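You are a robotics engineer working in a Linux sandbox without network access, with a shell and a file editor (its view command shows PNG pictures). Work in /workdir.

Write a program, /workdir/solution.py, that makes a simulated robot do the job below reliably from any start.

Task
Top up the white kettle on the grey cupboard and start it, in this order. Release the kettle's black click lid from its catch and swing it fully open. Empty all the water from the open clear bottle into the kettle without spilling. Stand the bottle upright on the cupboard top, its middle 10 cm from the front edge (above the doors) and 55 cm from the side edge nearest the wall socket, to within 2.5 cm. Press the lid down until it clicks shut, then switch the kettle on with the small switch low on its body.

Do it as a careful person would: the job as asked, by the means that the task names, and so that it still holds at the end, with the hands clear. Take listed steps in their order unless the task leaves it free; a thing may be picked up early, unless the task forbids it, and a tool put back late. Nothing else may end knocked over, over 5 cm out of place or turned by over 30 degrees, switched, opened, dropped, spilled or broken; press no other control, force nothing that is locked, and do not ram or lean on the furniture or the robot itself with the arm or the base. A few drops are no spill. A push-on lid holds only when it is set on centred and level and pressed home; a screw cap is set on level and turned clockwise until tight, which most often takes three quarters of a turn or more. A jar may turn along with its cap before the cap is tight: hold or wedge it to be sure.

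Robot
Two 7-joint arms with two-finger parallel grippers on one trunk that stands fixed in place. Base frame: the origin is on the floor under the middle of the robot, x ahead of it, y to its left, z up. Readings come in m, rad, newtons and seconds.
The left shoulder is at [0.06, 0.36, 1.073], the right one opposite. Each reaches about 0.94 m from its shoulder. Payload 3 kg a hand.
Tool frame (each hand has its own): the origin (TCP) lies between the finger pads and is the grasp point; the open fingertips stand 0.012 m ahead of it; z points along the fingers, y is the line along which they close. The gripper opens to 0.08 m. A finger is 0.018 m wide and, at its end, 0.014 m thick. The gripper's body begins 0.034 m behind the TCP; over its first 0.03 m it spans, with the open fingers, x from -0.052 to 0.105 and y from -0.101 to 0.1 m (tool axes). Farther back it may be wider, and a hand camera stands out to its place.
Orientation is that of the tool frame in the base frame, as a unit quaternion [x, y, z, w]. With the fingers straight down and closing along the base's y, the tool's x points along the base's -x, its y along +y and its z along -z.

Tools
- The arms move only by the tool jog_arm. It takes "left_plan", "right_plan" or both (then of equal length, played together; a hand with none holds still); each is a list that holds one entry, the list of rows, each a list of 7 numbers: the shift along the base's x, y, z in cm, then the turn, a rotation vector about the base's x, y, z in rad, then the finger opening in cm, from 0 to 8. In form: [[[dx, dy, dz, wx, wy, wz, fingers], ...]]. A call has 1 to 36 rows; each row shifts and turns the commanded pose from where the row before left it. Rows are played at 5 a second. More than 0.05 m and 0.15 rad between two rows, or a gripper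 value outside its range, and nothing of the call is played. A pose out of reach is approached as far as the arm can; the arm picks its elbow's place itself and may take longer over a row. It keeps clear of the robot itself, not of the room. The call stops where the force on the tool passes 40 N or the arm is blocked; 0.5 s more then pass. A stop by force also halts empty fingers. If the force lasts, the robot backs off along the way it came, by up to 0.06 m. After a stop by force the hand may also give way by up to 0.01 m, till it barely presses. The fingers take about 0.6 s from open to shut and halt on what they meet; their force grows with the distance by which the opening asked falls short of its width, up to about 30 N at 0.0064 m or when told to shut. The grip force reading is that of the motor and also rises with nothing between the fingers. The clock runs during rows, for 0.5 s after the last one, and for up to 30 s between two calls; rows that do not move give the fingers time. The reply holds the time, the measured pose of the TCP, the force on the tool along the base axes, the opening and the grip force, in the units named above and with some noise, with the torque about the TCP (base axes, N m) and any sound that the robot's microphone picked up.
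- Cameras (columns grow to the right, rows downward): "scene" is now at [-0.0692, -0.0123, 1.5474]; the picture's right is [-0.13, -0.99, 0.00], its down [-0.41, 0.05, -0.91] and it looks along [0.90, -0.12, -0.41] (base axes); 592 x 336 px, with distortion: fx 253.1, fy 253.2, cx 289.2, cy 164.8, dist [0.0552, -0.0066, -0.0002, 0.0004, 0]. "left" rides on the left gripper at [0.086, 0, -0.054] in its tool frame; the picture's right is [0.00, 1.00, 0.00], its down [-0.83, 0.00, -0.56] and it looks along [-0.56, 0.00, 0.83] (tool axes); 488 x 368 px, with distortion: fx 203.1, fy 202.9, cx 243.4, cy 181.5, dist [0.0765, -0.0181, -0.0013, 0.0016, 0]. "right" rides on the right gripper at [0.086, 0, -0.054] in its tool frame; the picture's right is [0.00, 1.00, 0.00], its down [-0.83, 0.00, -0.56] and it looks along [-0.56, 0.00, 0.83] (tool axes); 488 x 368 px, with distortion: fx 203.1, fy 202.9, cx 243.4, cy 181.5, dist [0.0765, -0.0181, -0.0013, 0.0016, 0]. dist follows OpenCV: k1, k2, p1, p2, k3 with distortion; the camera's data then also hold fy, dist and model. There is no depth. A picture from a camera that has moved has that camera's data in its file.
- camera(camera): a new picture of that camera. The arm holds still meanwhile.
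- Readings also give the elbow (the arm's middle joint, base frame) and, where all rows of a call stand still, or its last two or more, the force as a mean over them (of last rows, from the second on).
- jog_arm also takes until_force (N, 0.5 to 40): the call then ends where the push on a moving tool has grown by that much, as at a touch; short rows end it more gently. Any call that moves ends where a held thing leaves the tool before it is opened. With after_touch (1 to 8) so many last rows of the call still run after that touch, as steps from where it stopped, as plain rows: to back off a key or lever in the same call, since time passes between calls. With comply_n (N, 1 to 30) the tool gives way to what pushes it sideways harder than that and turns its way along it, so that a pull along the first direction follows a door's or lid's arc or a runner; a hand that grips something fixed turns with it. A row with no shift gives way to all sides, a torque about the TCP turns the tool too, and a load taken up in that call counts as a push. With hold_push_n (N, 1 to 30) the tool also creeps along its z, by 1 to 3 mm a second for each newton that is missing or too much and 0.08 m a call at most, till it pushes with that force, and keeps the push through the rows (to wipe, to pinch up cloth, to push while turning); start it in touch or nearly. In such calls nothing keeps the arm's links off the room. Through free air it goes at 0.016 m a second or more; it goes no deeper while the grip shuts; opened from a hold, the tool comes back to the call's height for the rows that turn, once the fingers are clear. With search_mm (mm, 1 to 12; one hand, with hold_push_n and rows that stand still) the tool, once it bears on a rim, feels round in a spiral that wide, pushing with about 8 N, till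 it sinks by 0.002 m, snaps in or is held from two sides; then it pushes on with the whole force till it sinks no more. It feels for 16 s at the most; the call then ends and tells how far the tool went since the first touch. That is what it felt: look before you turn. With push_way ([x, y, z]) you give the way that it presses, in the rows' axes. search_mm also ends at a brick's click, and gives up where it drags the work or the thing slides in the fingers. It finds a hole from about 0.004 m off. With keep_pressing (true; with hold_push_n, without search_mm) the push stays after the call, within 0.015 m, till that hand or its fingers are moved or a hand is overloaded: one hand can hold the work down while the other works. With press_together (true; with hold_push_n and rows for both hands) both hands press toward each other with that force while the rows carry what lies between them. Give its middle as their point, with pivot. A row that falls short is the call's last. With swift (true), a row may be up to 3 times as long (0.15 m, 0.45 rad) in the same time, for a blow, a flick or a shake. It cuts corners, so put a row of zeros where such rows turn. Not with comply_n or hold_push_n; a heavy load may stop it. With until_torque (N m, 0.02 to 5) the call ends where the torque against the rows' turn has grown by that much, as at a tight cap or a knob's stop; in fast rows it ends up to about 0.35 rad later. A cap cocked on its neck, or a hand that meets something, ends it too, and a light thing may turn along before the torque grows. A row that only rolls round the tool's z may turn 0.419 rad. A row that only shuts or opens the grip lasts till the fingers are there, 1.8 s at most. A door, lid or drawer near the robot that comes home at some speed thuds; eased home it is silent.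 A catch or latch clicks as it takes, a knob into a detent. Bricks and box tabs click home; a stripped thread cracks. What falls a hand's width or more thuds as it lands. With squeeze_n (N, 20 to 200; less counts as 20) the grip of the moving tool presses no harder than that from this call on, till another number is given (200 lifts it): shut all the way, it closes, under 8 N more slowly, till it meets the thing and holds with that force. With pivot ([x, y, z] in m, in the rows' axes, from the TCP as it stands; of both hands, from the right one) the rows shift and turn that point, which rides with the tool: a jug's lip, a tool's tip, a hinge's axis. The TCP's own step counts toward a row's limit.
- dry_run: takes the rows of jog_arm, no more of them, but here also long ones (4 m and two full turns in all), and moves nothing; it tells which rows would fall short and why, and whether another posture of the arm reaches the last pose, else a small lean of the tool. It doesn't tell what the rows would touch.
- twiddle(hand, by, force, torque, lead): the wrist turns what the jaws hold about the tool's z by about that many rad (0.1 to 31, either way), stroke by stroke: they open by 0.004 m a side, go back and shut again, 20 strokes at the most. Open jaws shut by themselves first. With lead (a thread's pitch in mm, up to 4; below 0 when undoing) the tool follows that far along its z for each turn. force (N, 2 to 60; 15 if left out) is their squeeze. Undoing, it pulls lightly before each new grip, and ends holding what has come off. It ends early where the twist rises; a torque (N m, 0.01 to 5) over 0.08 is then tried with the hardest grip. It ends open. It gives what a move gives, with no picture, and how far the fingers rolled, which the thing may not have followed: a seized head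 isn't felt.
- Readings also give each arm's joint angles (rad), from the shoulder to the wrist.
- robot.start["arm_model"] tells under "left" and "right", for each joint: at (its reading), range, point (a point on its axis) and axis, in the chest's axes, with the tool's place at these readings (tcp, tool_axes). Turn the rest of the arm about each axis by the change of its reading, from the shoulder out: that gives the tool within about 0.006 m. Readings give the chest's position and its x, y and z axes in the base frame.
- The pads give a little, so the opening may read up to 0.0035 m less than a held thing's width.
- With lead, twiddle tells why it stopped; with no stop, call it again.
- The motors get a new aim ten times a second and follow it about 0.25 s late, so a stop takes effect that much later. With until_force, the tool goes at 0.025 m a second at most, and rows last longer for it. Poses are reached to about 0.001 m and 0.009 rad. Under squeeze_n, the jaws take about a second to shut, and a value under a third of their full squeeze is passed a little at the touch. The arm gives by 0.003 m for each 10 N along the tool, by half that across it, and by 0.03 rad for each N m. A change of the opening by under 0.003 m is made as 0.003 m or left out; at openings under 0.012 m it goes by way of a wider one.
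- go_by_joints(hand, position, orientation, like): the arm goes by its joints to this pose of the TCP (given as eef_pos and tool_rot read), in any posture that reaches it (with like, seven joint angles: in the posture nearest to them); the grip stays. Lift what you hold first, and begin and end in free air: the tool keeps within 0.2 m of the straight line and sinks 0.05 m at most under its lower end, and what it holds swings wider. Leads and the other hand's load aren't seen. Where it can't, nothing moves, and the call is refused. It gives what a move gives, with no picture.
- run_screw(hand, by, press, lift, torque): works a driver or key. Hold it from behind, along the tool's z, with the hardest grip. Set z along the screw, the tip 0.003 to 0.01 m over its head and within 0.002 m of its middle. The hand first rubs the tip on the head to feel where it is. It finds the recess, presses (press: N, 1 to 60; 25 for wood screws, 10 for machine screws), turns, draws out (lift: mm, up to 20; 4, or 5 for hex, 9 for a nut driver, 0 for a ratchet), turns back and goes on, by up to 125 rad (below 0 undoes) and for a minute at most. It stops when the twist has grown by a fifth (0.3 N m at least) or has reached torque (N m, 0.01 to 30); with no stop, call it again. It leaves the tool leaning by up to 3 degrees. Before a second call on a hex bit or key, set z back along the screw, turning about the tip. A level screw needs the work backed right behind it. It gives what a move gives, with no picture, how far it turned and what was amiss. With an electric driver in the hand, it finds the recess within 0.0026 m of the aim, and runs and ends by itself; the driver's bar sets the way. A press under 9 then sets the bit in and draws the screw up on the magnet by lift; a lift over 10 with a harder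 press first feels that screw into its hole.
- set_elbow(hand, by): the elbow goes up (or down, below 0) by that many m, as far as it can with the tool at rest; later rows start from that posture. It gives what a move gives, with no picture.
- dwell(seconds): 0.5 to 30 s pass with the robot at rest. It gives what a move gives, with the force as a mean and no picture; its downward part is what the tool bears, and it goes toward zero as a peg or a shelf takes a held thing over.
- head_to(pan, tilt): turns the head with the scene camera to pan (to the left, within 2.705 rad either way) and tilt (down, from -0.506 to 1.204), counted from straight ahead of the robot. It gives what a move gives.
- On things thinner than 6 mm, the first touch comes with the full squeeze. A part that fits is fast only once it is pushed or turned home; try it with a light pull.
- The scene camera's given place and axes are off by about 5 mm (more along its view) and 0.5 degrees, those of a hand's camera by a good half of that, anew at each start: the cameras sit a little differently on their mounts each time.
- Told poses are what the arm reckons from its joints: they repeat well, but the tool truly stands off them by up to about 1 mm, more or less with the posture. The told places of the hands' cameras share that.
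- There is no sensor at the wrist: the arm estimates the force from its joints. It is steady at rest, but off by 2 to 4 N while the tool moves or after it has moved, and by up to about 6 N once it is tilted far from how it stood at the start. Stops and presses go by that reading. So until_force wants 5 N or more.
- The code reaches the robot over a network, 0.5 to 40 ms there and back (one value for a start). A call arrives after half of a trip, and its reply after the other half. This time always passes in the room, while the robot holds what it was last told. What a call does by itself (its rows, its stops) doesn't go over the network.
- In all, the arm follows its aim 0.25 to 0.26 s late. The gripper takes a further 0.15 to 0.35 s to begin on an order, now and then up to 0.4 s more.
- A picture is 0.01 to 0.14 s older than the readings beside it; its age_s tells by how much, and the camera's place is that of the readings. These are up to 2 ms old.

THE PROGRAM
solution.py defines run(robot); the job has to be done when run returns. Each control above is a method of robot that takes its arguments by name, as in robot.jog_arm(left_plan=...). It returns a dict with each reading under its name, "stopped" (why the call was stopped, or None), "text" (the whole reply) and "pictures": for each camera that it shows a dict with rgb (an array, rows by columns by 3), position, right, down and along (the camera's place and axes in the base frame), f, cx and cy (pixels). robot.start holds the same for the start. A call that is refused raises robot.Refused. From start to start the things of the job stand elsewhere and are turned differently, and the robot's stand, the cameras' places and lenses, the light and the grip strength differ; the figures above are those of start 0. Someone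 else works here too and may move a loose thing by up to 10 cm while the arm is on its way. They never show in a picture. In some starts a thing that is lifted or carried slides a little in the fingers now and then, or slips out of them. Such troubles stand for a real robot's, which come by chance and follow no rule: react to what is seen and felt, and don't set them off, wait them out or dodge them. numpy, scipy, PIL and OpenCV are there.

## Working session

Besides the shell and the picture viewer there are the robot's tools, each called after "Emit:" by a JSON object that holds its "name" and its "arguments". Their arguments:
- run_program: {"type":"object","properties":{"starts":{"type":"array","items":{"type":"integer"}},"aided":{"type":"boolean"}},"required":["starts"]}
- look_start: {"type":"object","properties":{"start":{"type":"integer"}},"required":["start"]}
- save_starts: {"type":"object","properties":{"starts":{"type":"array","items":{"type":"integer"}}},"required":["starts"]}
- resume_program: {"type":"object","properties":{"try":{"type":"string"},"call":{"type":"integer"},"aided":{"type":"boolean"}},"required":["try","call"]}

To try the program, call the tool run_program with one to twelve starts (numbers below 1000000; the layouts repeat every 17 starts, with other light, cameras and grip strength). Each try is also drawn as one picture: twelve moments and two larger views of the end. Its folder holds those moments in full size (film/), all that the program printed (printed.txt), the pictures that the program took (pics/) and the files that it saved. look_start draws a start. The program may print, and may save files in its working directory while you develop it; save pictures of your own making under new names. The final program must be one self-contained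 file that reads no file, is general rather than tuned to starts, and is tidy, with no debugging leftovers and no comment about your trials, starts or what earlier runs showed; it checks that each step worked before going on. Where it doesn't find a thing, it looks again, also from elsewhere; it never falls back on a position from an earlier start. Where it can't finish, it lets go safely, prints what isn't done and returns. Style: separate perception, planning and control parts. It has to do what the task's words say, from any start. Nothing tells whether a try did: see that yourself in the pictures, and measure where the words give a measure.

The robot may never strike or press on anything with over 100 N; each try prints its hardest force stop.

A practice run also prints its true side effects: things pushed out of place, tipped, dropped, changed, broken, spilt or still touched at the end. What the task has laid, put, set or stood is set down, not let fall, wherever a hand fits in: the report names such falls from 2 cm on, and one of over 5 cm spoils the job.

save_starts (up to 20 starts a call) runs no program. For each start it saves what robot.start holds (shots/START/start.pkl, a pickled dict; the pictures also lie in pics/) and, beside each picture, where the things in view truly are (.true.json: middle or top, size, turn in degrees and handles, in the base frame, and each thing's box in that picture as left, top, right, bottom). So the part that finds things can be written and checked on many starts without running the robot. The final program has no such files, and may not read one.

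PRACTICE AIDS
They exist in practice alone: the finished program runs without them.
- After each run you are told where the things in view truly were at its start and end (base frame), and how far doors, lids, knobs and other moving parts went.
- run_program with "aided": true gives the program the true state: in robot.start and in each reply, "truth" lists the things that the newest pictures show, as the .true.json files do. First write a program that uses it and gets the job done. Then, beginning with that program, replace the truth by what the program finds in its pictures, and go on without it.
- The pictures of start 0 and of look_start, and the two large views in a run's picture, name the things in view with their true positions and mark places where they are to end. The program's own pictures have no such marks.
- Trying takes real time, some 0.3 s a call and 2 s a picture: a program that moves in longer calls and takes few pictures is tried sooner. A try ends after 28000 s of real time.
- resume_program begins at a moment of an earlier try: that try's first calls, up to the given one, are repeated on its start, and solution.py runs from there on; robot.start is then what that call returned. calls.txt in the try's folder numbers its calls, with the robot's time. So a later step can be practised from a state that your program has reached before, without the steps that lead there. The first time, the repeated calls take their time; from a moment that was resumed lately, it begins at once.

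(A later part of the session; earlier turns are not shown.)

Emit:
{"name": "run_program", "arguments": {"starts": [19,20,21,22,23,24], "aided": true}}

```text
start 19: the program ran to its end; ended at 123 s after 88 calls; force stops 0; side effects: none; picture: runs/012_start19/film.png
truly, at the start (base frame, m): kettle lid middle [0.861, -0.105, 1.075], turned to -0.0 degrees (shut 0.0, open 82.0); water bottle middle [0.768, 0.184, 0.966], turned -136.0 degrees; kettle middle [0.86, -0.133, 0.974], turned -90.0 degrees; drinks cupboard top top [0.877, 0.2, 0.86], turned -90.0 degrees; kettle switch middle [0.763, -0.157, 0.898], turned to 0.0 degrees (shut 0.0, open 14.0)
truly, at the end (base frame, m): kettle lid middle [0.86, -0.106, 1.075], turned to -0.0 degrees (shut 0.0, open 82.0); water bottle middle [0.765, 0.25, 0.966], turned -132.0 degrees; kettle middle [0.86, -0.134, 0.974], turned -90.0 degrees; drinks cupboard top top [0.877, 0.2, 0.86], turned -90.0 degrees; kettle switch middle [0.764, -0.157, 0.888], turned to 14.0 degrees (shut 0.0, open 14.0); teaspoon middle [0.703, 0.33, 0.867], turned 110.0 degrees; kettle base middle [0.86, -0.102, 0.871], turned -90.0 degrees; lid middle [0.783, 0.3, 0.866], turned 90.0 degrees; cup lid middle [0.863, 0.42, 0.979], turned -90.0 degrees; white paper cup middle [0.863, 0.42, 0.918], turned -90.0 degrees; kettle cord middle [1.007, -0.191, 0.9]; mug middle [0.96, 0.16, 0.907], turned -110.0 degrees; kettle plug middle [1.072, -0.24, 0.99], turned -90.0 degrees
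truly, parts that move: kettle lid turns from 0 (shut) to 82 (open) degrees: -0 at the start, -0 to 82 on the way, -0 at the end; kettle switch turns from 0 (shut) to 14 (open) degrees: 0 at the start, 0 to 14 on the way, 14 at the end
-0.134, 0.974] -90.0 B [0.765, 0.25, 0.966] 0 inhand [0.025 0.001 0.002]
 t 94.1 l [0.6589, 0.2123, 0.9701] e 0.7 0.003 F [-0.5, -4.0, -0.7] w 0.0796 0.0 q [0.4, 0.3, 0.1, 2.3, -2.3, 1.2, -0.4]  
   LOOK placed lid 81.8 K [0.86, -0.134, 0.974] -90.0 B [0.765, 0.25, 0.966] 0 inhand [-0.004  0.001  0.113]
GOAL ERR [0. 0.]
 t 96.0 l [0.6297, 0.2322, 1.171] e 1.3 0.001 F [0.3, -3.4, -1.0] w 0.0796 0.2 q [0.4, -0.2, 0.0, 2.4, -2.2, 0.9, -0.7]  
 t 99.7 r [0.8248, -0.2251, 1.1705] e 2.6 0.004 F [-1.9, -3.7, -3.1] w 0.08 0.0 q [-0.8, 0.7, 1.1, 1.6, 0.8, 0.4, 0.1]  
   LOOK pre2 lid 81.8 K [0.86, -0.134, 0.974] -90.0 B [0.765, 0.25, 0.966] 0 inhand [-0.205  0.03   0.133]
 t 101.3 r [0.8601, -0.1794, 1.1518] e 1.7 0.006 F [-3.1, -3.7, -2.1] w 0.0499 0.0 q [-0.6, 0.8, 1.0, 1.5, 0.8, 0.3, 0.2]  
fingers t 103.1 r [0.8603, -0.1799, 1.1519] e 2.1 0.006 F [-2.2, -3.7, -3.0] w 0.0229 21.9 q [-0.6, 0.8, 1.0, 1.5, 0.7, 0.4, 0.2]  
swing t 107.2 r [0.8606, -0.0942, 1.1114] e 1.7 0.045 F [-1.0, -1.1, 3.1] w 0.0229 22.2 q [0.4, 0.7, -0.0, 1.1, -0.4, 0.8, 1.0]  
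press t 109.7 r [0.86, -0.0907, 1.1004] e 9.7 0.009 F [1.4, 1.3, 1.5] w 0.0228 21.6 q [0.4, 0.7, -0.0, 1.1, -0.4, 0.8, 1.0] stopped in row 10 (right hand): the force on the tool changed by as much as was asked; the ['heard: click']
fingers t 111.2 r [0.8596, -0.0899, 1.1012] e 1.2 0.003 F [-1.0, 0.3, 2.9] w 0.0496 0.0 q [0.4, 0.7, -0.0, 1.1, -0.4, 0.8, 1.0]  
 t 112.3 r [0.8274, -0.0876, 1.1489] e 3.1 0.011 F [-1.5, -0.7, -1.3] w 0.0498 0.1 q [0.4, 0.6, -0.0, 1.2, -0.4, 0.8, 1.0]  
   LOOK shut lid -0.0 K [0.86, -0.134, 0.974] -90.0 B [0.765, 0.25, 0.966] 0 inhand [-0.205  0.03   0.133]
 t 115.3 r [0.7232, -0.1837, 0.9774] e 2.5 0.014 F [-1.4, -0.9, -0.3] w 0.0 28.5 q [-0.0, 0.4, 0.3, 2.0, 0.2, 0.3, -0.5]  
   LOOK switch lid -0.0 K [0.86, -0.134, 0.974] -90.0 B [0.765, 0.25, 0.966] 0 inhand [-0.205  0.03   0.133]
 t 116.6 r [0.7582, -0.1637, 0.9296] e 2.7 0.015 F [-1.7, -0.8, -2.1] w 0.0 28.6 q [0.0, 0.6, 0.2, 1.9, 0.1, 0.2, -0.4]  
switch t 119.7 r [0.7587, -0.1643, 0.9042] e 3.5 0.013 F [0.5, -0.9, 0.3] w 0.0 28.4 q [0.0, 0.6, 0.2, 1.9, 0.1, 0.2, -0.4]  ['heard: click']
 t 121.5 r [0.7239, -0.1844, 0.9769] e 3.4 0.014 F [-1.1, -0.8, -1.0] w 0.0 28.9 q [-0.0, 0.4, 0.3, 2.0, 0.2, 0.3, -0.5]  
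   LOOK on lid -0.0 K [0.86, -0.134, 0.974] -90.0 B [0.765, 0.25, 0.966] 0 inhand [-0.205  0.03   0.133]
 t 123.0 r [0.6541, -0.2244, 1.1173] e 3.2 0.014 F [-1.1, -2.4, -1.6] w 0.0 29.4 q [-0.1, -0.1, 0.3, 2.2, 0.4, 0.6, -0.6]

start 20: the program ran to its end; ended at 126 s after 88 calls; force stops 0; side effects: none; picture: runs/012_start20/film.png
truly, at the start (base frame, m): kettle lid middle [0.861, -0.105, 1.075], turned to -0.0 degrees (shut 0.0, open 82.0); water bottle middle [0.785, 0.141, 0.966], turned 40.0 degrees; kettle middle [0.86, -0.133, 0.974], turned -90.0 degrees; drinks cupboard top top [0.877, 0.2, 0.86], turned -90.0 degrees; kettle switch middle [0.763, -0.157, 0.898], turned to 0.0 degrees (shut 0.0, open 14.0)
truly, at the end (base frame, m): kettle lid middle [0.861, -0.106, 1.075], turned to -0.0 degrees (shut 0.0, open 82.0); water bottle middle [0.765, 0.249, 0.966], turned 45.0 degrees; kettle middle [0.86, -0.134, 0.974], turned -90.0 degrees; drinks cupboard top top [0.877, 0.2, 0.86], turned -90.0 degrees; kettle switch middle [0.765, -0.158, 0.888], turned to 14.0 degrees (shut 0.0, open 14.0); kettle base middle [0.86, -0.102, 0.871], turned -90.0 degrees; teaspoon middle [0.74, 0.401, 0.867], turned 110.0 degrees; lid middle [0.82, 0.371, 0.866], turned 90.0 degrees; kettle cord middle [1.007, -0.191, 0.9]; cup lid middle [0.9, 0.491, 0.979], turned -90.0 degrees; mug middle [0.96, 0.16, 0.907], turned -110.0 degrees; kettle plug middle [1.072, -0.24, 0.99], turned -90.0 degrees
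truly, parts that move: kettle lid turns from 0 (shut) to 82 (open) degrees: -0 at the start, -0 to 82 on the way, -0 at the end; kettle switch turns from 0 (shut) to 14 (open) degrees: 0 at the start, 0 to 14 on the way, 14 at the end
[0.861, -0.134, 0.974] -90.0 B [0.765, 0.249, 0.966] 0 inhand [0.023 0.001 0.003]
 t 95.0 l [0.6583, 0.2118, 0.9728] e 0.7 0.000 F [0.8, 1.9, -0.1] w 0.0796 0.1 q [0.3, 0.3, 0.1, 2.3, -2.3, 1.2, -0.4]  
   LOOK placed lid 81.8 K [0.861, -0.134, 0.974] -90.0 B [0.765, 0.249, 0.966] 0 inhand [-0.007  0.002  0.113]
GOAL ERR [ 0.    -0.001]
 t 96.8 l [0.6303, 0.2312, 1.1726] e 0.6 0.005 F [0.3, 4.3, -0.6] w 0.0796 0.0 q [0.3, -0.2, 0.1, 2.4, -2.1, 0.9, -0.7]  
 t 100.5 r [0.8261, -0.2236, 1.1725] e 0.7 0.005 F [0.0, 2.1, -0.3] w 0.0798 0.0 q [-0.7, 0.6, 1.0, 1.6, 1.0, 0.5, 0.1]  
   LOOK pre2 lid 81.8 K [0.861, -0.134, 0.974] -90.0 B [0.765, 0.249, 0.966] 0 inhand [-0.206  0.03   0.133]
 t 103.1 r [0.8608, -0.1786, 1.1524] e 0.7 0.010 F [-0.5, 1.7, -0.9] w 0.05 0.1 q [-0.5, 0.7, 0.9, 1.5, 0.9, 0.4, 0.2]  
fingers t 104.8 r [0.8607, -0.1786, 1.1522] e 0.9 0.010 F [-0.4, 1.7, -0.8] w 0.0229 22.1 q [-0.5, 0.7, 0.9, 1.5, 0.9, 0.4, 0.2]  
swing t 109.0 r [0.8607, -0.0942, 1.1107] e 1.2 0.016 F [0.7, 2.9, 3.6] w 0.0229 22.0 q [0.4, 0.7, -0.1, 1.1, -0.4, 0.8, 1.0]  
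press t 111.6 r [0.8603, -0.0909, 1.1014] e 11.2 0.006 F [2.5, 4.1, 1.6] w 0.0229 21.7 q [0.4, 0.7, -0.1, 1.1, -0.4, 0.8, 1.0] stopped in row 10 (right hand): the force on the tool changed by as much as was asked; the ['heard: click']
fingers t 113.6 r [0.8604, -0.0908, 1.1014] e 0.1 0.000 F [0.5, -0.4, -0.3] w 0.05 0.1 q [0.4, 0.7, -0.1, 1.1, -0.4, 0.8, 1.0]  
 t 114.7 r [0.8265, -0.0871, 1.1482] e 3.6 0.009 F [0.0, 0.4, 0.4] w 0.05 0.1 q [0.5, 0.6, -0.1, 1.2, -0.4, 0.8, 1.0]  
   LOOK shut lid -0.0 K [0.86, -0.134, 0.974] -90.0 B [0.765, 0.249, 0.966] 0 inhand [-0.206  0.03   0.133]
 t 118.3 r [0.7233, -0.1839, 0.9754] e 3.1 0.005 F [-0.8, 1.8, 1.5] w 0.0 0.0 q [0.0, 0.4, 0.2, 2.0, 0.2, 0.3, -0.5]  
   LOOK switch lid -0.0 K [0.86, -0.134, 0.974] -90.0 B [0.765, 0.249, 0.966] 0 inhand [-0.206  0.03   0.133]
 t 119.7 r [0.7581, -0.1639, 0.9282] e 2.9 0.004 F [-0.2, 1.8, 0.9] w 0.0 0.1 q [0.1, 0.6, 0.2, 1.9, 0.2, 0.2, -0.5]  
switch t 122.8 r [0.7582, -0.1647, 0.9042] e 3.7 0.004 F [-1.1, 0.8, 3.4] w 0.0 0.3 q [0.1, 0.6, 0.2, 1.9, 0.2, 0.2, -0.5]  ['heard: click']
 t 124.6 r [0.7233, -0.1839, 0.9747] e 3.6 0.005 F [-0.8, 1.0, -0.3] w 0.0 0.1 q [0.0, 0.4, 0.2, 2.0, 0.2, 0.3, -0.5]  
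   LOOK on lid -0.0 K [0.86, -0.134, 0.974] -90.0 B [0.765, 0.249, 0.966] 0 inhand [-0.206  0.03   0.133]
 t 126.2 r [0.6543, -0.2246, 1.1157] e 3.7 0.008 F [0.2, 1.4, -0.3] w 0.0 0.0 q [-0.1, -0.1, 0.3, 2.2, 0.3, 0.5, -0.6]

start 21: the program ran to its end; ended at 125 s after 88 calls; force stops 0; side effects: none; picture: runs/012_start21/film.png
truly, at the start (base frame, m): kettle lid middle [0.811, -0.105, 1.075], turned to -0.0 degrees (shut 0.0, open 82.0); water bottle middle [0.735, 0.179, 0.966], turned 91.0 degrees; kettle middle [0.81, -0.133, 0.974], turned -90.0 degrees; drinks cupboard top top [0.827, 0.2, 0.86], turned -90.0 degrees; kettle switch middle [0.713, -0.157, 0.898], turned to 0.0 degrees (shut 0.0, open 14.0)
truly, at the end (base frame, m): kettle lid middle [0.811, -0.106, 1.075], turned to -0.0 degrees (shut 0.0, open 82.0); water bottle middle [0.716, 0.251, 0.966], turned 95.0 degrees; kettle middle [0.811, -0.134, 0.974], turned -90.0 degrees; drinks cupboard top top [0.827, 0.2, 0.86], turned -90.0 degrees; kettle switch middle [0.715, -0.158, 0.888], turned to 14.0 degrees (shut 0.0, open 14.0); teaspoon middle [0.641, 0.33, 0.867], turned 110.0 degrees; lid middle [0.721, 0.3, 0.866], turned 90.0 degrees; kettle base middle [0.81, -0.102, 0.871], turned -90.0 degrees; cup lid middle [0.801, 0.42, 0.979], turned -90.0 degrees; white paper cup middle [0.801, 0.42, 0.918], turned -90.0 degrees; kettle cord middle [0.957, -0.191, 0.9]; mug middle [0.91, 0.16, 0.907], turned -110.0 degrees; kettle plug middle [1.022, -0.24, 0.99], turned -90.0 degrees
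truly, parts that move: kettle lid turns from 0 (shut) to 82 (open) degrees: -0 at the start, -0 to 82 on the way, -0 at the end; kettle switch turns from 0 (shut) to 14 (open) degrees: 0 at the start, 0 to 14 on the way, 14 at the end
 K [0.81, -0.134, 0.974] -90.0 B [0.716, 0.251, 0.966] 0 inhand [ 0.022 -0.001  0.005]
 t 94.9 l [0.6083, 0.2132, 0.9729] e 1.2 0.003 F [-0.1, 0.4, 2.8] w 0.08 0.1 q [0.4, 0.2, 0.1, 2.5, -2.3, 1.3, -0.4]  
   LOOK placed lid 81.8 K [0.81, -0.134, 0.974] -90.0 B [0.716, 0.251, 0.966] 0 inhand [-0.007 -0.     0.114]
GOAL ERR [0.001 0.001]
 t 96.8 l [0.5799, 0.2328, 1.1738] e 1.1 0.003 F [0.0, 0.0, 2.5] w 0.08 0.2 q [0.3, -0.3, 0.1, 2.5, -2.1, 0.9, -0.7]  
 t 100.7 r [0.775, -0.2233, 1.1731] e 1.3 0.010 F [-2.4, -2.1, 1.3] w 0.08 0.0 q [-1.0, 0.6, 1.3, 1.8, 0.9, 0.3, 0.1]  
   LOOK pre2 lid 81.8 K [0.81, -0.134, 0.974] -90.0 B [0.716, 0.251, 0.966] 0 inhand [-0.208  0.028  0.135]
 t 101.8 r [0.8098, -0.1799, 1.1545] e 2.5 0.009 F [-2.6, -4.2, -0.6] w 0.056 0.1 q [-0.7, 0.7, 1.2, 1.7, 0.8, 0.3, 0.1]  
fingers t 103.7 r [0.8095, -0.1783, 1.153] e 0.5 0.009 F [-2.1, 0.8, 0.0] w 0.0229 21.9 q [-0.7, 0.7, 1.2, 1.7, 0.8, 0.3, 0.1]  
swing t 107.9 r [0.8101, -0.0935, 1.1124] e 2.3 0.011 F [-1.0, 0.6, 2.2] w 0.0229 21.8 q [0.4, 0.5, 0.0, 1.4, -0.5, 0.7, 1.1]  
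press t 110.3 r [0.8096, -0.0906, 1.1023] e 10.3 0.007 F [1.6, 5.9, 1.1] w 0.0229 22.3 q [0.4, 0.5, 0.0, 1.4, -0.5, 0.7, 1.1] stopped in row 10 (right hand): the force on the tool changed by as much as was asked; the ['heard: click']
fingers t 112.7 r [0.8099, -0.09, 1.1018] e 0.8 0.003 F [0.4, -1.4, -0.1] w 0.0499 0.1 q [0.4, 0.5, 0.0, 1.4, -0.5, 0.7, 1.1]  
 t 113.8 r [0.7753, -0.0872, 1.149] e 3.8 0.007 F [-1.0, -1.5, -1.8] w 0.0499 0.1 q [0.4, 0.4, 0.0, 1.5, -0.5, 0.8, 1.1]  
   LOOK shut lid -0.0 K [0.811, -0.134, 0.974] -90.0 B [0.716, 0.251, 0.966] 0 inhand [-0.208  0.028  0.135]
 t 116.7 r [0.6733, -0.186, 0.9771] e 3.8 0.008 F [-0.3, -1.1, -0.1] w 0.0 0.0 q [0.1, 0.2, 0.2, 2.2, 0.3, 0.2, -0.6]  
   LOOK switch lid -0.0 K [0.811, -0.134, 0.974] -90.0 B [0.716, 0.251, 0.966] 0 inhand [-0.208  0.028  0.135]
 t 118.1 r [0.7082, -0.1656, 0.9281] e 3.6 0.011 F [-2.7, -0.5, -1.5] w 0.0 0.0 q [0.1, 0.4, 0.2, 2.1, 0.3, 0.2, -0.5]  
switch t 121.2 r [0.7074, -0.1657, 0.9043] e 3.7 0.008 F [-0.7, 0.4, 1.8] w 0.0 0.0 q [0.1, 0.5, 0.2, 2.1, 0.3, 0.1, -0.5]  ['heard: click']
 t 123.1 r [0.6728, -0.1858, 0.9772] e 3.6 0.010 F [0.3, 1.1, 0.6] w 0.0 0.1 q [0.1, 0.2, 0.2, 2.2, 0.3, 0.2, -0.6]  
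   LOOK on lid -0.0 K [0.811, -0.134, 0.974] -90.0 B [0.716, 0.251, 0.966] 0 inhand [-0.208  0.028  0.135]
 t 124.6 r [0.6034, -0.2261, 1.1165] e 3.9 0.009 F [-1.2, -0.4, -0.5] w 0.0 0.0 q [0.0, -0.2, 0.2, 2.3, 0.4, 0.5, -0.6]

start 22: the program ran to its end; ended at 125 s after 88 calls; force stops 0; side effects: none; picture: runs/012_start22/film.png
truly, at the start (base frame, m): kettle lid middle [0.811, -0.055, 1.075], turned to -0.0 degrees (shut 0.0, open 82.0); water bottle middle [0.715, 0.246, 0.966], turned 132.0 degrees; kettle middle [0.81, -0.083, 0.974], turned -90.0 degrees; drinks cupboard top top [0.827, 0.25, 0.86], turned -90.0 degrees; kettle switch middle [0.713, -0.107, 0.898], turned to 0.0 degrees (shut 0.0, open 14.0)
truly, at the end (base frame, m): kettle lid middle [0.811, -0.057, 1.075], turned to -0.0 degrees (shut 0.0, open 82.0); water bottle middle [0.717, 0.299, 0.967], turned 129.0 degrees; kettle middle [0.811, -0.085, 0.974], turned -89.0 degrees; drinks cupboard top top [0.827, 0.25, 0.86], turned -90.0 degrees; kettle switch middle [0.716, -0.11, 0.888], turned to 14.0 degrees (shut 0.0, open 14.0); teaspoon middle [0.673, 0.384, 0.867], turned 107.0 degrees; kettle base middle [0.81, -0.052, 0.871], turned -90.0 degrees; lid middle [0.751, 0.35, 0.866], turned 90.0 degrees; cup lid middle [0.831, 0.47, 0.979], turned -90.0 degrees; white paper cup middle [0.831, 0.47, 0.918], turned -90.0 degrees; kettle cord middle [0.957, -0.141, 0.9]; mug middle [0.91, 0.21, 0.907], turned -110.0 degrees; kettle plug middle [1.022, -0.19, 0.99], turned -90.0 degrees
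truly, parts that move: kettle lid turns from 0 (shut) to 82 (open) degrees: -0 at the start, -0 to 82 on the way, -0 at the end; kettle switch turns from 0 (shut) to 14 (open) degrees: 0 at the start, 0 to 14 on the way, 14 at the end
94.3 l [0.6102, 0.2557, 0.9712] e 0.9 0.008 F [2.8, -2.6, 0.9] w 0.08 0.1 q [0.4, 0.2, 0.1, 2.5, -2.2, 1.3, -0.4]  
   LOOK placed lid 81.8 K [0.81, -0.083, 0.974] -90.0 B [0.717, 0.299, 0.967] 0 inhand [-0.004  0.004  0.115]
GOAL ERR [ 0.002 -0.001]
 t 96.1 l [0.5829, 0.274, 1.1708] e 1.2 0.008 F [3.5, -3.5, 0.3] w 0.08 0.1 q [0.3, -0.3, 0.0, 2.5, -2.1, 0.9, -0.7]  
 t 99.8 r [0.7747, -0.1708, 1.1723] e 1.4 0.007 F [-1.2, -1.8, 0.6] w 0.08 0.1 q [-0.9, 0.7, 1.4, 1.8, 0.9, 0.2, 0.1]  
   LOOK pre2 lid 81.8 K [0.81, -0.083, 0.974] -90.0 B [0.717, 0.299, 0.967] 0 inhand [-0.204  0.032  0.133]
 t 101.1 r [0.81, -0.1259, 1.1539] e 1.6 0.009 F [-1.2, -0.2, 0.9] w 0.0519 0.0 q [-0.6, 0.7, 1.2, 1.7, 0.8, 0.2, 0.2]  
fingers t 104.2 r [0.8095, -0.1259, 1.1524] e 1.3 0.009 F [-1.2, 1.9, -3.2] w 0.023 20.9 q [-0.6, 0.7, 1.2, 1.7, 0.8, 0.2, 0.2]  
swing t 108.3 r [0.8091, -0.0439, 1.11] e 1.9 0.061 F [2.4, 0.0, 2.8] w 0.023 20.6 q [0.5, 0.6, -0.0, 1.2, -0.5, 0.9, 1.1]  
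press t 110.7 r [0.8085, -0.0408, 1.0992] e 9.7 0.008 F [1.9, 1.6, 1.5] w 0.0226 19.9 q [0.5, 0.6, -0.0, 1.3, -0.5, 0.8, 1.1] stopped in row 9 (right hand): the force on the tool changed by as much as was asked; the  ['heard: click']
fingers t 112.6 r [0.8085, -0.0412, 1.0988] e 0.6 0.000 F [0.8, -0.9, 3.5] w 0.0499 0.1 q [0.5, 0.6, -0.0, 1.3, -0.5, 0.8, 1.1]  
 t 113.9 r [0.7745, -0.0328, 1.1473] e 1.0 0.000 F [1.0, -1.7, -1.8] w 0.0499 0.1 q [0.5, 0.5, -0.0, 1.3, -0.5, 0.9, 1.1]  
   LOOK shut lid -0.0 K [0.811, -0.085, 0.974] -89.0 B [0.717, 0.299, 0.967] 0 inhand [-0.204  0.032  0.133]
 t 117.0 r [0.6742, -0.1344, 0.9758] e 1.3 0.002 F [-0.5, 1.3, 1.5] w 0.0 0.0 q [0.2, 0.3, 0.2, 2.2, 0.2, 0.2, -0.4]  
   LOOK switch lid -0.0 K [0.811, -0.085, 0.974] -89.0 B [0.717, 0.299, 0.967] 0 inhand [-0.204  0.032  0.133]
 t 118.4 r [0.7089, -0.1134, 0.9281] e 1.4 0.003 F [-0.8, -1.2, 0.4] w 0.0 0.0 q [0.2, 0.5, 0.2, 2.0, 0.2, 0.2, -0.4]  
switch t 121.8 r [0.7084, -0.1141, 0.9038] e 0.8 0.003 F [0.1, 1.2, 1.6] w 0.0 0.1 q [0.2, 0.5, 0.2, 2.0, 0.2, 0.1, -0.4] stopped in row 13 (right hand): the force on the tool changed by as much as was asked; the ['heard: click']
 t 123.6 r [0.6742, -0.1354, 0.9761] e 1.0 0.003 F [0.4, -1.1, -1.7] w 0.0 0.1 q [0.1, 0.3, 0.2, 2.2, 0.2, 0.2, -0.4]  
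   LOOK on lid -0.0 K [0.811, -0.085, 0.974] -89.0 B [0.717, 0.299, 0.967] 0 inhand [-0.204  0.032  0.133]
 t 125.2 r [0.6062, -0.1771, 1.1161] e 1.3 0.003 F [-1.5, -0.8, -1.9] w 0.0 0.1 q [0.1, -0.2, 0.2, 2.3, 0.3, 0.5, -0.5]

start 23: the program ran to its end; ended at 121 s after 88 calls; force stops 0; side effects: none; picture: runs/012_start23/film.png
truly, at the start (base frame, m): kettle lid middle [0.811, -0.105, 1.075], turned to -0.0 degrees (shut 0.0, open 82.0); water bottle middle [0.716, 0.229, 0.966], turned -90.0 degrees; kettle middle [0.81, -0.133, 0.974], turned -90.0 degrees; drinks cupboard top top [0.827, 0.2, 0.86], turned -90.0 degrees; kettle switch middle [0.713, -0.157, 0.898], turned to 0.0 degrees (shut 0.0, open 14.0)
truly, at the end (base frame, m): kettle lid middle [0.811, -0.106, 1.075], turned to -0.0 degrees (shut 0.0, open 82.0); water bottle middle [0.715, 0.252, 0.966], turned -86.0 degrees; kettle middle [0.81, -0.134, 0.974], turned -90.0 degrees; drinks cupboard top top [0.827, 0.2, 0.86], turned -90.0 degrees; kettle switch middle [0.715, -0.158, 0.888], turned to 14.0 degrees (shut 0.0, open 14.0); kettle base middle [0.81, -0.102, 0.871], turned -90.0 degrees; teaspoon middle [0.69, 0.36, 0.867], turned 110.0 degrees; lid middle [0.77, 0.33, 0.866], turned 90.0 degrees; cup lid middle [0.85, 0.45, 0.979], turned -90.0 degrees; kettle cord middle [0.957, -0.191, 0.9]; kettle plug middle [1.022, -0.24, 0.99], turned -90.0 degrees
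truly, parts that move: kettle lid turns from 0 (shut) to 82 (open) degrees: -0 at the start, -0 to 82 on the way, -0 at the end; kettle switch turns from 0 (shut) to 14 (open) degrees: 0 at the start, 0 to 14 on the way, 14 at the end
.8 K [0.811, -0.133, 0.974] -90.0 B [0.715, 0.252, 0.966] 0 inhand [-0.005 -0.001  0.003]
 t 90.5 l [0.609, 0.213, 1.0001] e 1.6 0.007 F [-3.4, 4.8, 4.5] w 0.08 0.1 q [0.4, 0.1, 0.1, 2.5, -2.2, 1.2, -0.4]  
   LOOK placed lid 81.8 K [0.811, -0.133, 0.974] -90.0 B [0.715, 0.252, 0.966] 0 inhand [-0.034 -0.001  0.113]
GOAL ERR [0.    0.002]
 t 92.2 l [0.5812, 0.2332, 1.2] e 1.5 0.007 F [-0.8, 6.1, 2.5] w 0.08 0.0 q [0.4, -0.4, 0.1, 2.5, -2.1, 0.9, -0.8]  
 t 96.2 r [0.7758, -0.223, 1.1724] e 1.1 0.009 F [1.8, -0.6, -2.6] w 0.08 0.0 q [-0.9, 0.5, 1.2, 1.8, 1.1, 0.4, -0.0]  
   LOOK pre2 lid 81.8 K [0.811, -0.133, 0.974] -90.0 B [0.715, 0.252, 0.966] 0 inhand [-0.234  0.028  0.133]
 t 97.3 r [0.8103, -0.178, 1.1525] e 1.0 0.011 F [1.7, -0.6, -2.4] w 0.0498 0.1 q [-0.7, 0.6, 1.1, 1.7, 1.0, 0.3, 0.0]  
fingers t 99.7 r [0.8108, -0.1774, 1.152] e 1.2 0.011 F [-1.1, 0.7, -6.1] w 0.0228 23.0 q [-0.7, 0.6, 1.1, 1.7, 1.0, 0.3, 0.0]  
swing t 103.8 r [0.8102, -0.0932, 1.1096] e 1.2 0.031 F [0.3, 1.6, 2.0] w 0.0228 22.8 q [0.4, 0.5, -0.0, 1.4, -0.5, 0.7, 1.1]  
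press t 106.2 r [0.8093, -0.0907, 1.1009] e 11.6 0.002 F [2.8, 4.4, 0.8] w 0.0228 23.2 q [0.4, 0.5, -0.0, 1.4, -0.5, 0.7, 1.1] stopped in row 9 (right hand): the force on the tool changed by as much as was asked; the  ['heard: click']
fingers t 108.1 r [0.8095, -0.0904, 1.1007] e 0.4 0.004 F [-0.1, 0.2, -0.7] w 0.0498 0.0 q [0.4, 0.5, -0.0, 1.4, -0.5, 0.7, 1.1]  
 t 109.2 r [0.7753, -0.0865, 1.1484] e 3.6 0.004 F [0.3, 1.0, -1.0] w 0.0498 0.0 q [0.4, 0.4, -0.0, 1.5, -0.5, 0.8, 1.1]  
   LOOK shut lid -0.0 K [0.81, -0.134, 0.974] -90.0 B [0.715, 0.252, 0.966] 0 inhand [-0.234  0.028  0.133]
 t 112.3 r [0.6744, -0.1847, 0.9761] e 3.6 0.012 F [2.4, 0.4, -1.5] w 0.0 16.4 q [0.1, 0.2, 0.2, 2.2, 0.4, 0.2, -0.6]  
   LOOK switch lid -0.0 K [0.81, -0.134, 0.974] -90.0 B [0.715, 0.252, 0.966] 0 inhand [-0.234  0.028  0.133]
 t 113.6 r [0.7092, -0.1641, 0.9279] e 3.2 0.011 F [1.3, 0.5, -1.4] w 0.0 16.1 q [0.2, 0.4, 0.2, 2.1, 0.3, 0.2, -0.6]  
switch t 116.8 r [0.7086, -0.1644, 0.9041] e 3.3 0.010 F [0.5, 0.5, 1.6] w 0.0 17.1 q [0.1, 0.5, 0.2, 2.1, 0.4, 0.1, -0.6]  ['heard: click']
 t 118.5 r [0.6733, -0.1843, 0.976] e 3.2 0.012 F [2.6, 0.4, -1.6] w 0.0 16.7 q [0.1, 0.2, 0.2, 2.2, 0.4, 0.2, -0.6]  
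   LOOK on lid -0.0 K [0.81, -0.134, 0.974] -90.0 B [0.715, 0.252, 0.966] 0 inhand [-0.234  0.028  0.133]
 t 120.8 r [0.6042, -0.2236, 1.1153] e 2.9 0.011 F [2.0, -0.2, -1.6] w 0.0 16.7 q [0.1, -0.2, 0.2, 2.3, 0.4, 0.5, -0.6]

start 24: the program ran to its end; ended at 122 s after 88 calls; force stops 0; side effects: none; picture: runs/012_start24/film.png
truly, at the start (base frame, m): kettle lid middle [0.811, -0.155, 1.075], turned to -0.0 degrees (shut 0.0, open 82.0); water bottle middle [0.704, 0.091, 0.966], turned 157.0 degrees; kettle middle [0.81, -0.183, 0.974], turned -90.0 degrees; drinks cupboard top top [0.827, 0.15, 0.86], turned -90.0 degrees; kettle switch middle [0.714, -0.207, 0.898], turned to 0.0 degrees (shut 0.0, open 14.0)
truly, at the end (base frame, m): kettle lid middle [0.812, -0.156, 1.075], turned to -0.0 degrees (shut 0.0, open 82.0); water bottle middle [0.712, 0.208, 0.966], turned 169.0 degrees; kettle middle [0.811, -0.184, 0.974], turned -90.0 degrees; drinks cupboard top top [0.827, 0.15, 0.86], turned -90.0 degrees; kettle switch middle [0.716, -0.207, 0.888], turned to 14.0 degrees (shut 0.0, open 14.0); kettle base middle [0.81, -0.152, 0.871], turned -90.0 degrees; teaspoon middle [0.69, 0.348, 0.867], turned 110.0 degrees; lid middle [0.77, 0.318, 0.866], turned 90.0 degrees; kettle cord middle [0.957, -0.241, 0.9]; cup lid middle [0.85, 0.438, 0.979], turned -90.0 degrees; kettle plug middle [1.022, -0.29, 0.99], turned -90.0 degrees; mug middle [0.91, 0.11, 0.907], turned -110.0 degrees
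truly, parts that move: kettle lid turns from 0 (shut) to 82 (open) degrees: -0 at the start, -0 to 82 on the way, -0 at the end; kettle switch turns from 0 (shut) to 14 (open) degrees: 0 at the start, 0 to 14 on the way, 14 at the end
.974] -91.0 B [0.712, 0.208, 0.967] 0 inhand [ 0.01  -0.008  0.002]
 t 93.4 l [0.6053, 0.172, 0.9856] e 0.8 0.002 F [0.9, -1.6, 0.4] w 0.0795 0.1 q [0.4, 0.2, 0.1, 2.5, -2.3, 1.3, -0.4]  
   LOOK placed lid 81.8 K [0.811, -0.183, 0.974] -91.0 B [0.712, 0.208, 0.966] 0 inhand [-0.02  -0.007  0.112]
GOAL ERR [-0.003  0.008]
 t 95.2 l [0.5763, 0.1941, 1.1863] e 0.5 0.003 F [1.3, 0.4, -0.3] w 0.0795 0.0 q [0.4, -0.3, 0.1, 2.5, -2.1, 0.9, -0.8]  
 t 99.0 r [0.7753, -0.2726, 1.1732] e 1.5 0.009 F [0.1, -4.1, -2.3] w 0.0799 0.0 q [-1.0, 0.5, 1.2, 1.8, 1.1, 0.5, -0.0]  
   LOOK pre2 lid 81.8 K [0.811, -0.183, 0.974] -91.0 B [0.712, 0.208, 0.966] 0 inhand [-0.22   0.022  0.135]
 t 100.2 r [0.811, -0.2282, 1.153] e 1.2 0.013 F [0.8, -5.4, -1.3] w 0.0559 0.1 q [-0.8, 0.6, 1.1, 1.7, 1.0, 0.4, 0.0]  
fingers t 102.1 r [0.8099, -0.2277, 1.1522] e 1.3 0.010 F [-1.5, -1.2, -2.2] w 0.0229 22.4 q [-0.8, 0.6, 1.1, 1.7, 1.0, 0.4, 0.0]  
swing t 106.2 r [0.8113, -0.1434, 1.1123] e 2.5 0.025 F [1.5, -3.7, 0.5] w 0.0229 22.6 q [0.3, 0.5, 0.1, 1.5, -0.5, 0.7, 1.1]  
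press t 108.7 r [0.811, -0.1396, 1.1003] e 8.9 0.008 F [0.3, -1.0, -1.3] w 0.0226 21.7 q [0.3, 0.5, 0.1, 1.5, -0.5, 0.7, 1.1] stopped in row 10 (right hand): the force on the tool changed by as much as was asked; the ['heard: click']
fingers t 109.9 r [0.8109, -0.1393, 1.1006] e 0.4 0.003 F [-1.0, -1.4, -1.5] w 0.0496 0.2 q [0.3, 0.5, 0.1, 1.5, -0.5, 0.7, 1.1]  
 t 111.2 r [0.7769, -0.133, 1.1489] e 0.4 0.003 F [-0.3, -1.4, -2.5] w 0.0496 0.0 q [0.3, 0.3, 0.1, 1.6, -0.5, 0.7, 1.1]  
   LOOK shut lid -0.0 K [0.811, -0.184, 0.974] -90.0 B [0.712, 0.208, 0.966] 0 inhand [-0.22   0.022  0.135]
 t 114.2 r [0.6736, -0.2305, 0.9772] e 0.7 0.006 F [0.2, -0.5, -0.1] w 0.0 0.1 q [0.0, 0.2, 0.2, 2.2, 0.5, 0.2, -0.7]  
   LOOK switch lid -0.0 K [0.811, -0.184, 0.974] -90.0 B [0.712, 0.208, 0.966] 0 inhand [-0.22   0.022  0.135]
 t 115.6 r [0.7088, -0.2109, 0.9291] e 0.8 0.005 F [-0.3, -2.2, -2.6] w 0.0 0.0 q [0.0, 0.4, 0.2, 2.1, 0.4, 0.2, -0.7]  
switch t 118.7 r [0.7082, -0.2111, 0.9037] e 1.1 0.005 F [1.1, -0.3, -0.5] w 0.0 0.0 q [0.0, 0.5, 0.2, 2.1, 0.5, 0.1, -0.7]  ['heard: click']
 t 120.5 r [0.6741, -0.2303, 0.9759] e 1.3 0.005 F [0.4, -0.9, -2.9] w 0.0 0.1 q [-0.0, 0.2, 0.2, 2.2, 0.5, 0.2, -0.7]  
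   LOOK on lid -0.0 K [0.811, -0.184, 0.974] -90.0 B [0.712, 0.208, 0.966] 0 inhand [-0.22   0.022  0.135]
 t 122.0 r [0.6037, -0.2701, 1.1164] e 1.1 0.005 F [1.6, -2.8, -1.8] w 0.0 0.1 q [-0.1, -0.2, 0.2, 2.4, 0.4, 0.5, -0.7]
```

```bash
cd /workdir; for s in 19 20 21 22 23 24; do echo == $s; grep -E "MOVED|LOOK (b4|gripped|lifted|ready|p[0-9]+|empty|back|over_goal|released)" runs/012_start$s/printed.txt | awk '{ $1=""; print }' | sed -E 's/lid .* B / B /' | uniq | cut -c1-100; done | paste - - | column -t -s$'\t' | head -80
```

```text
bash: column: command not found
```

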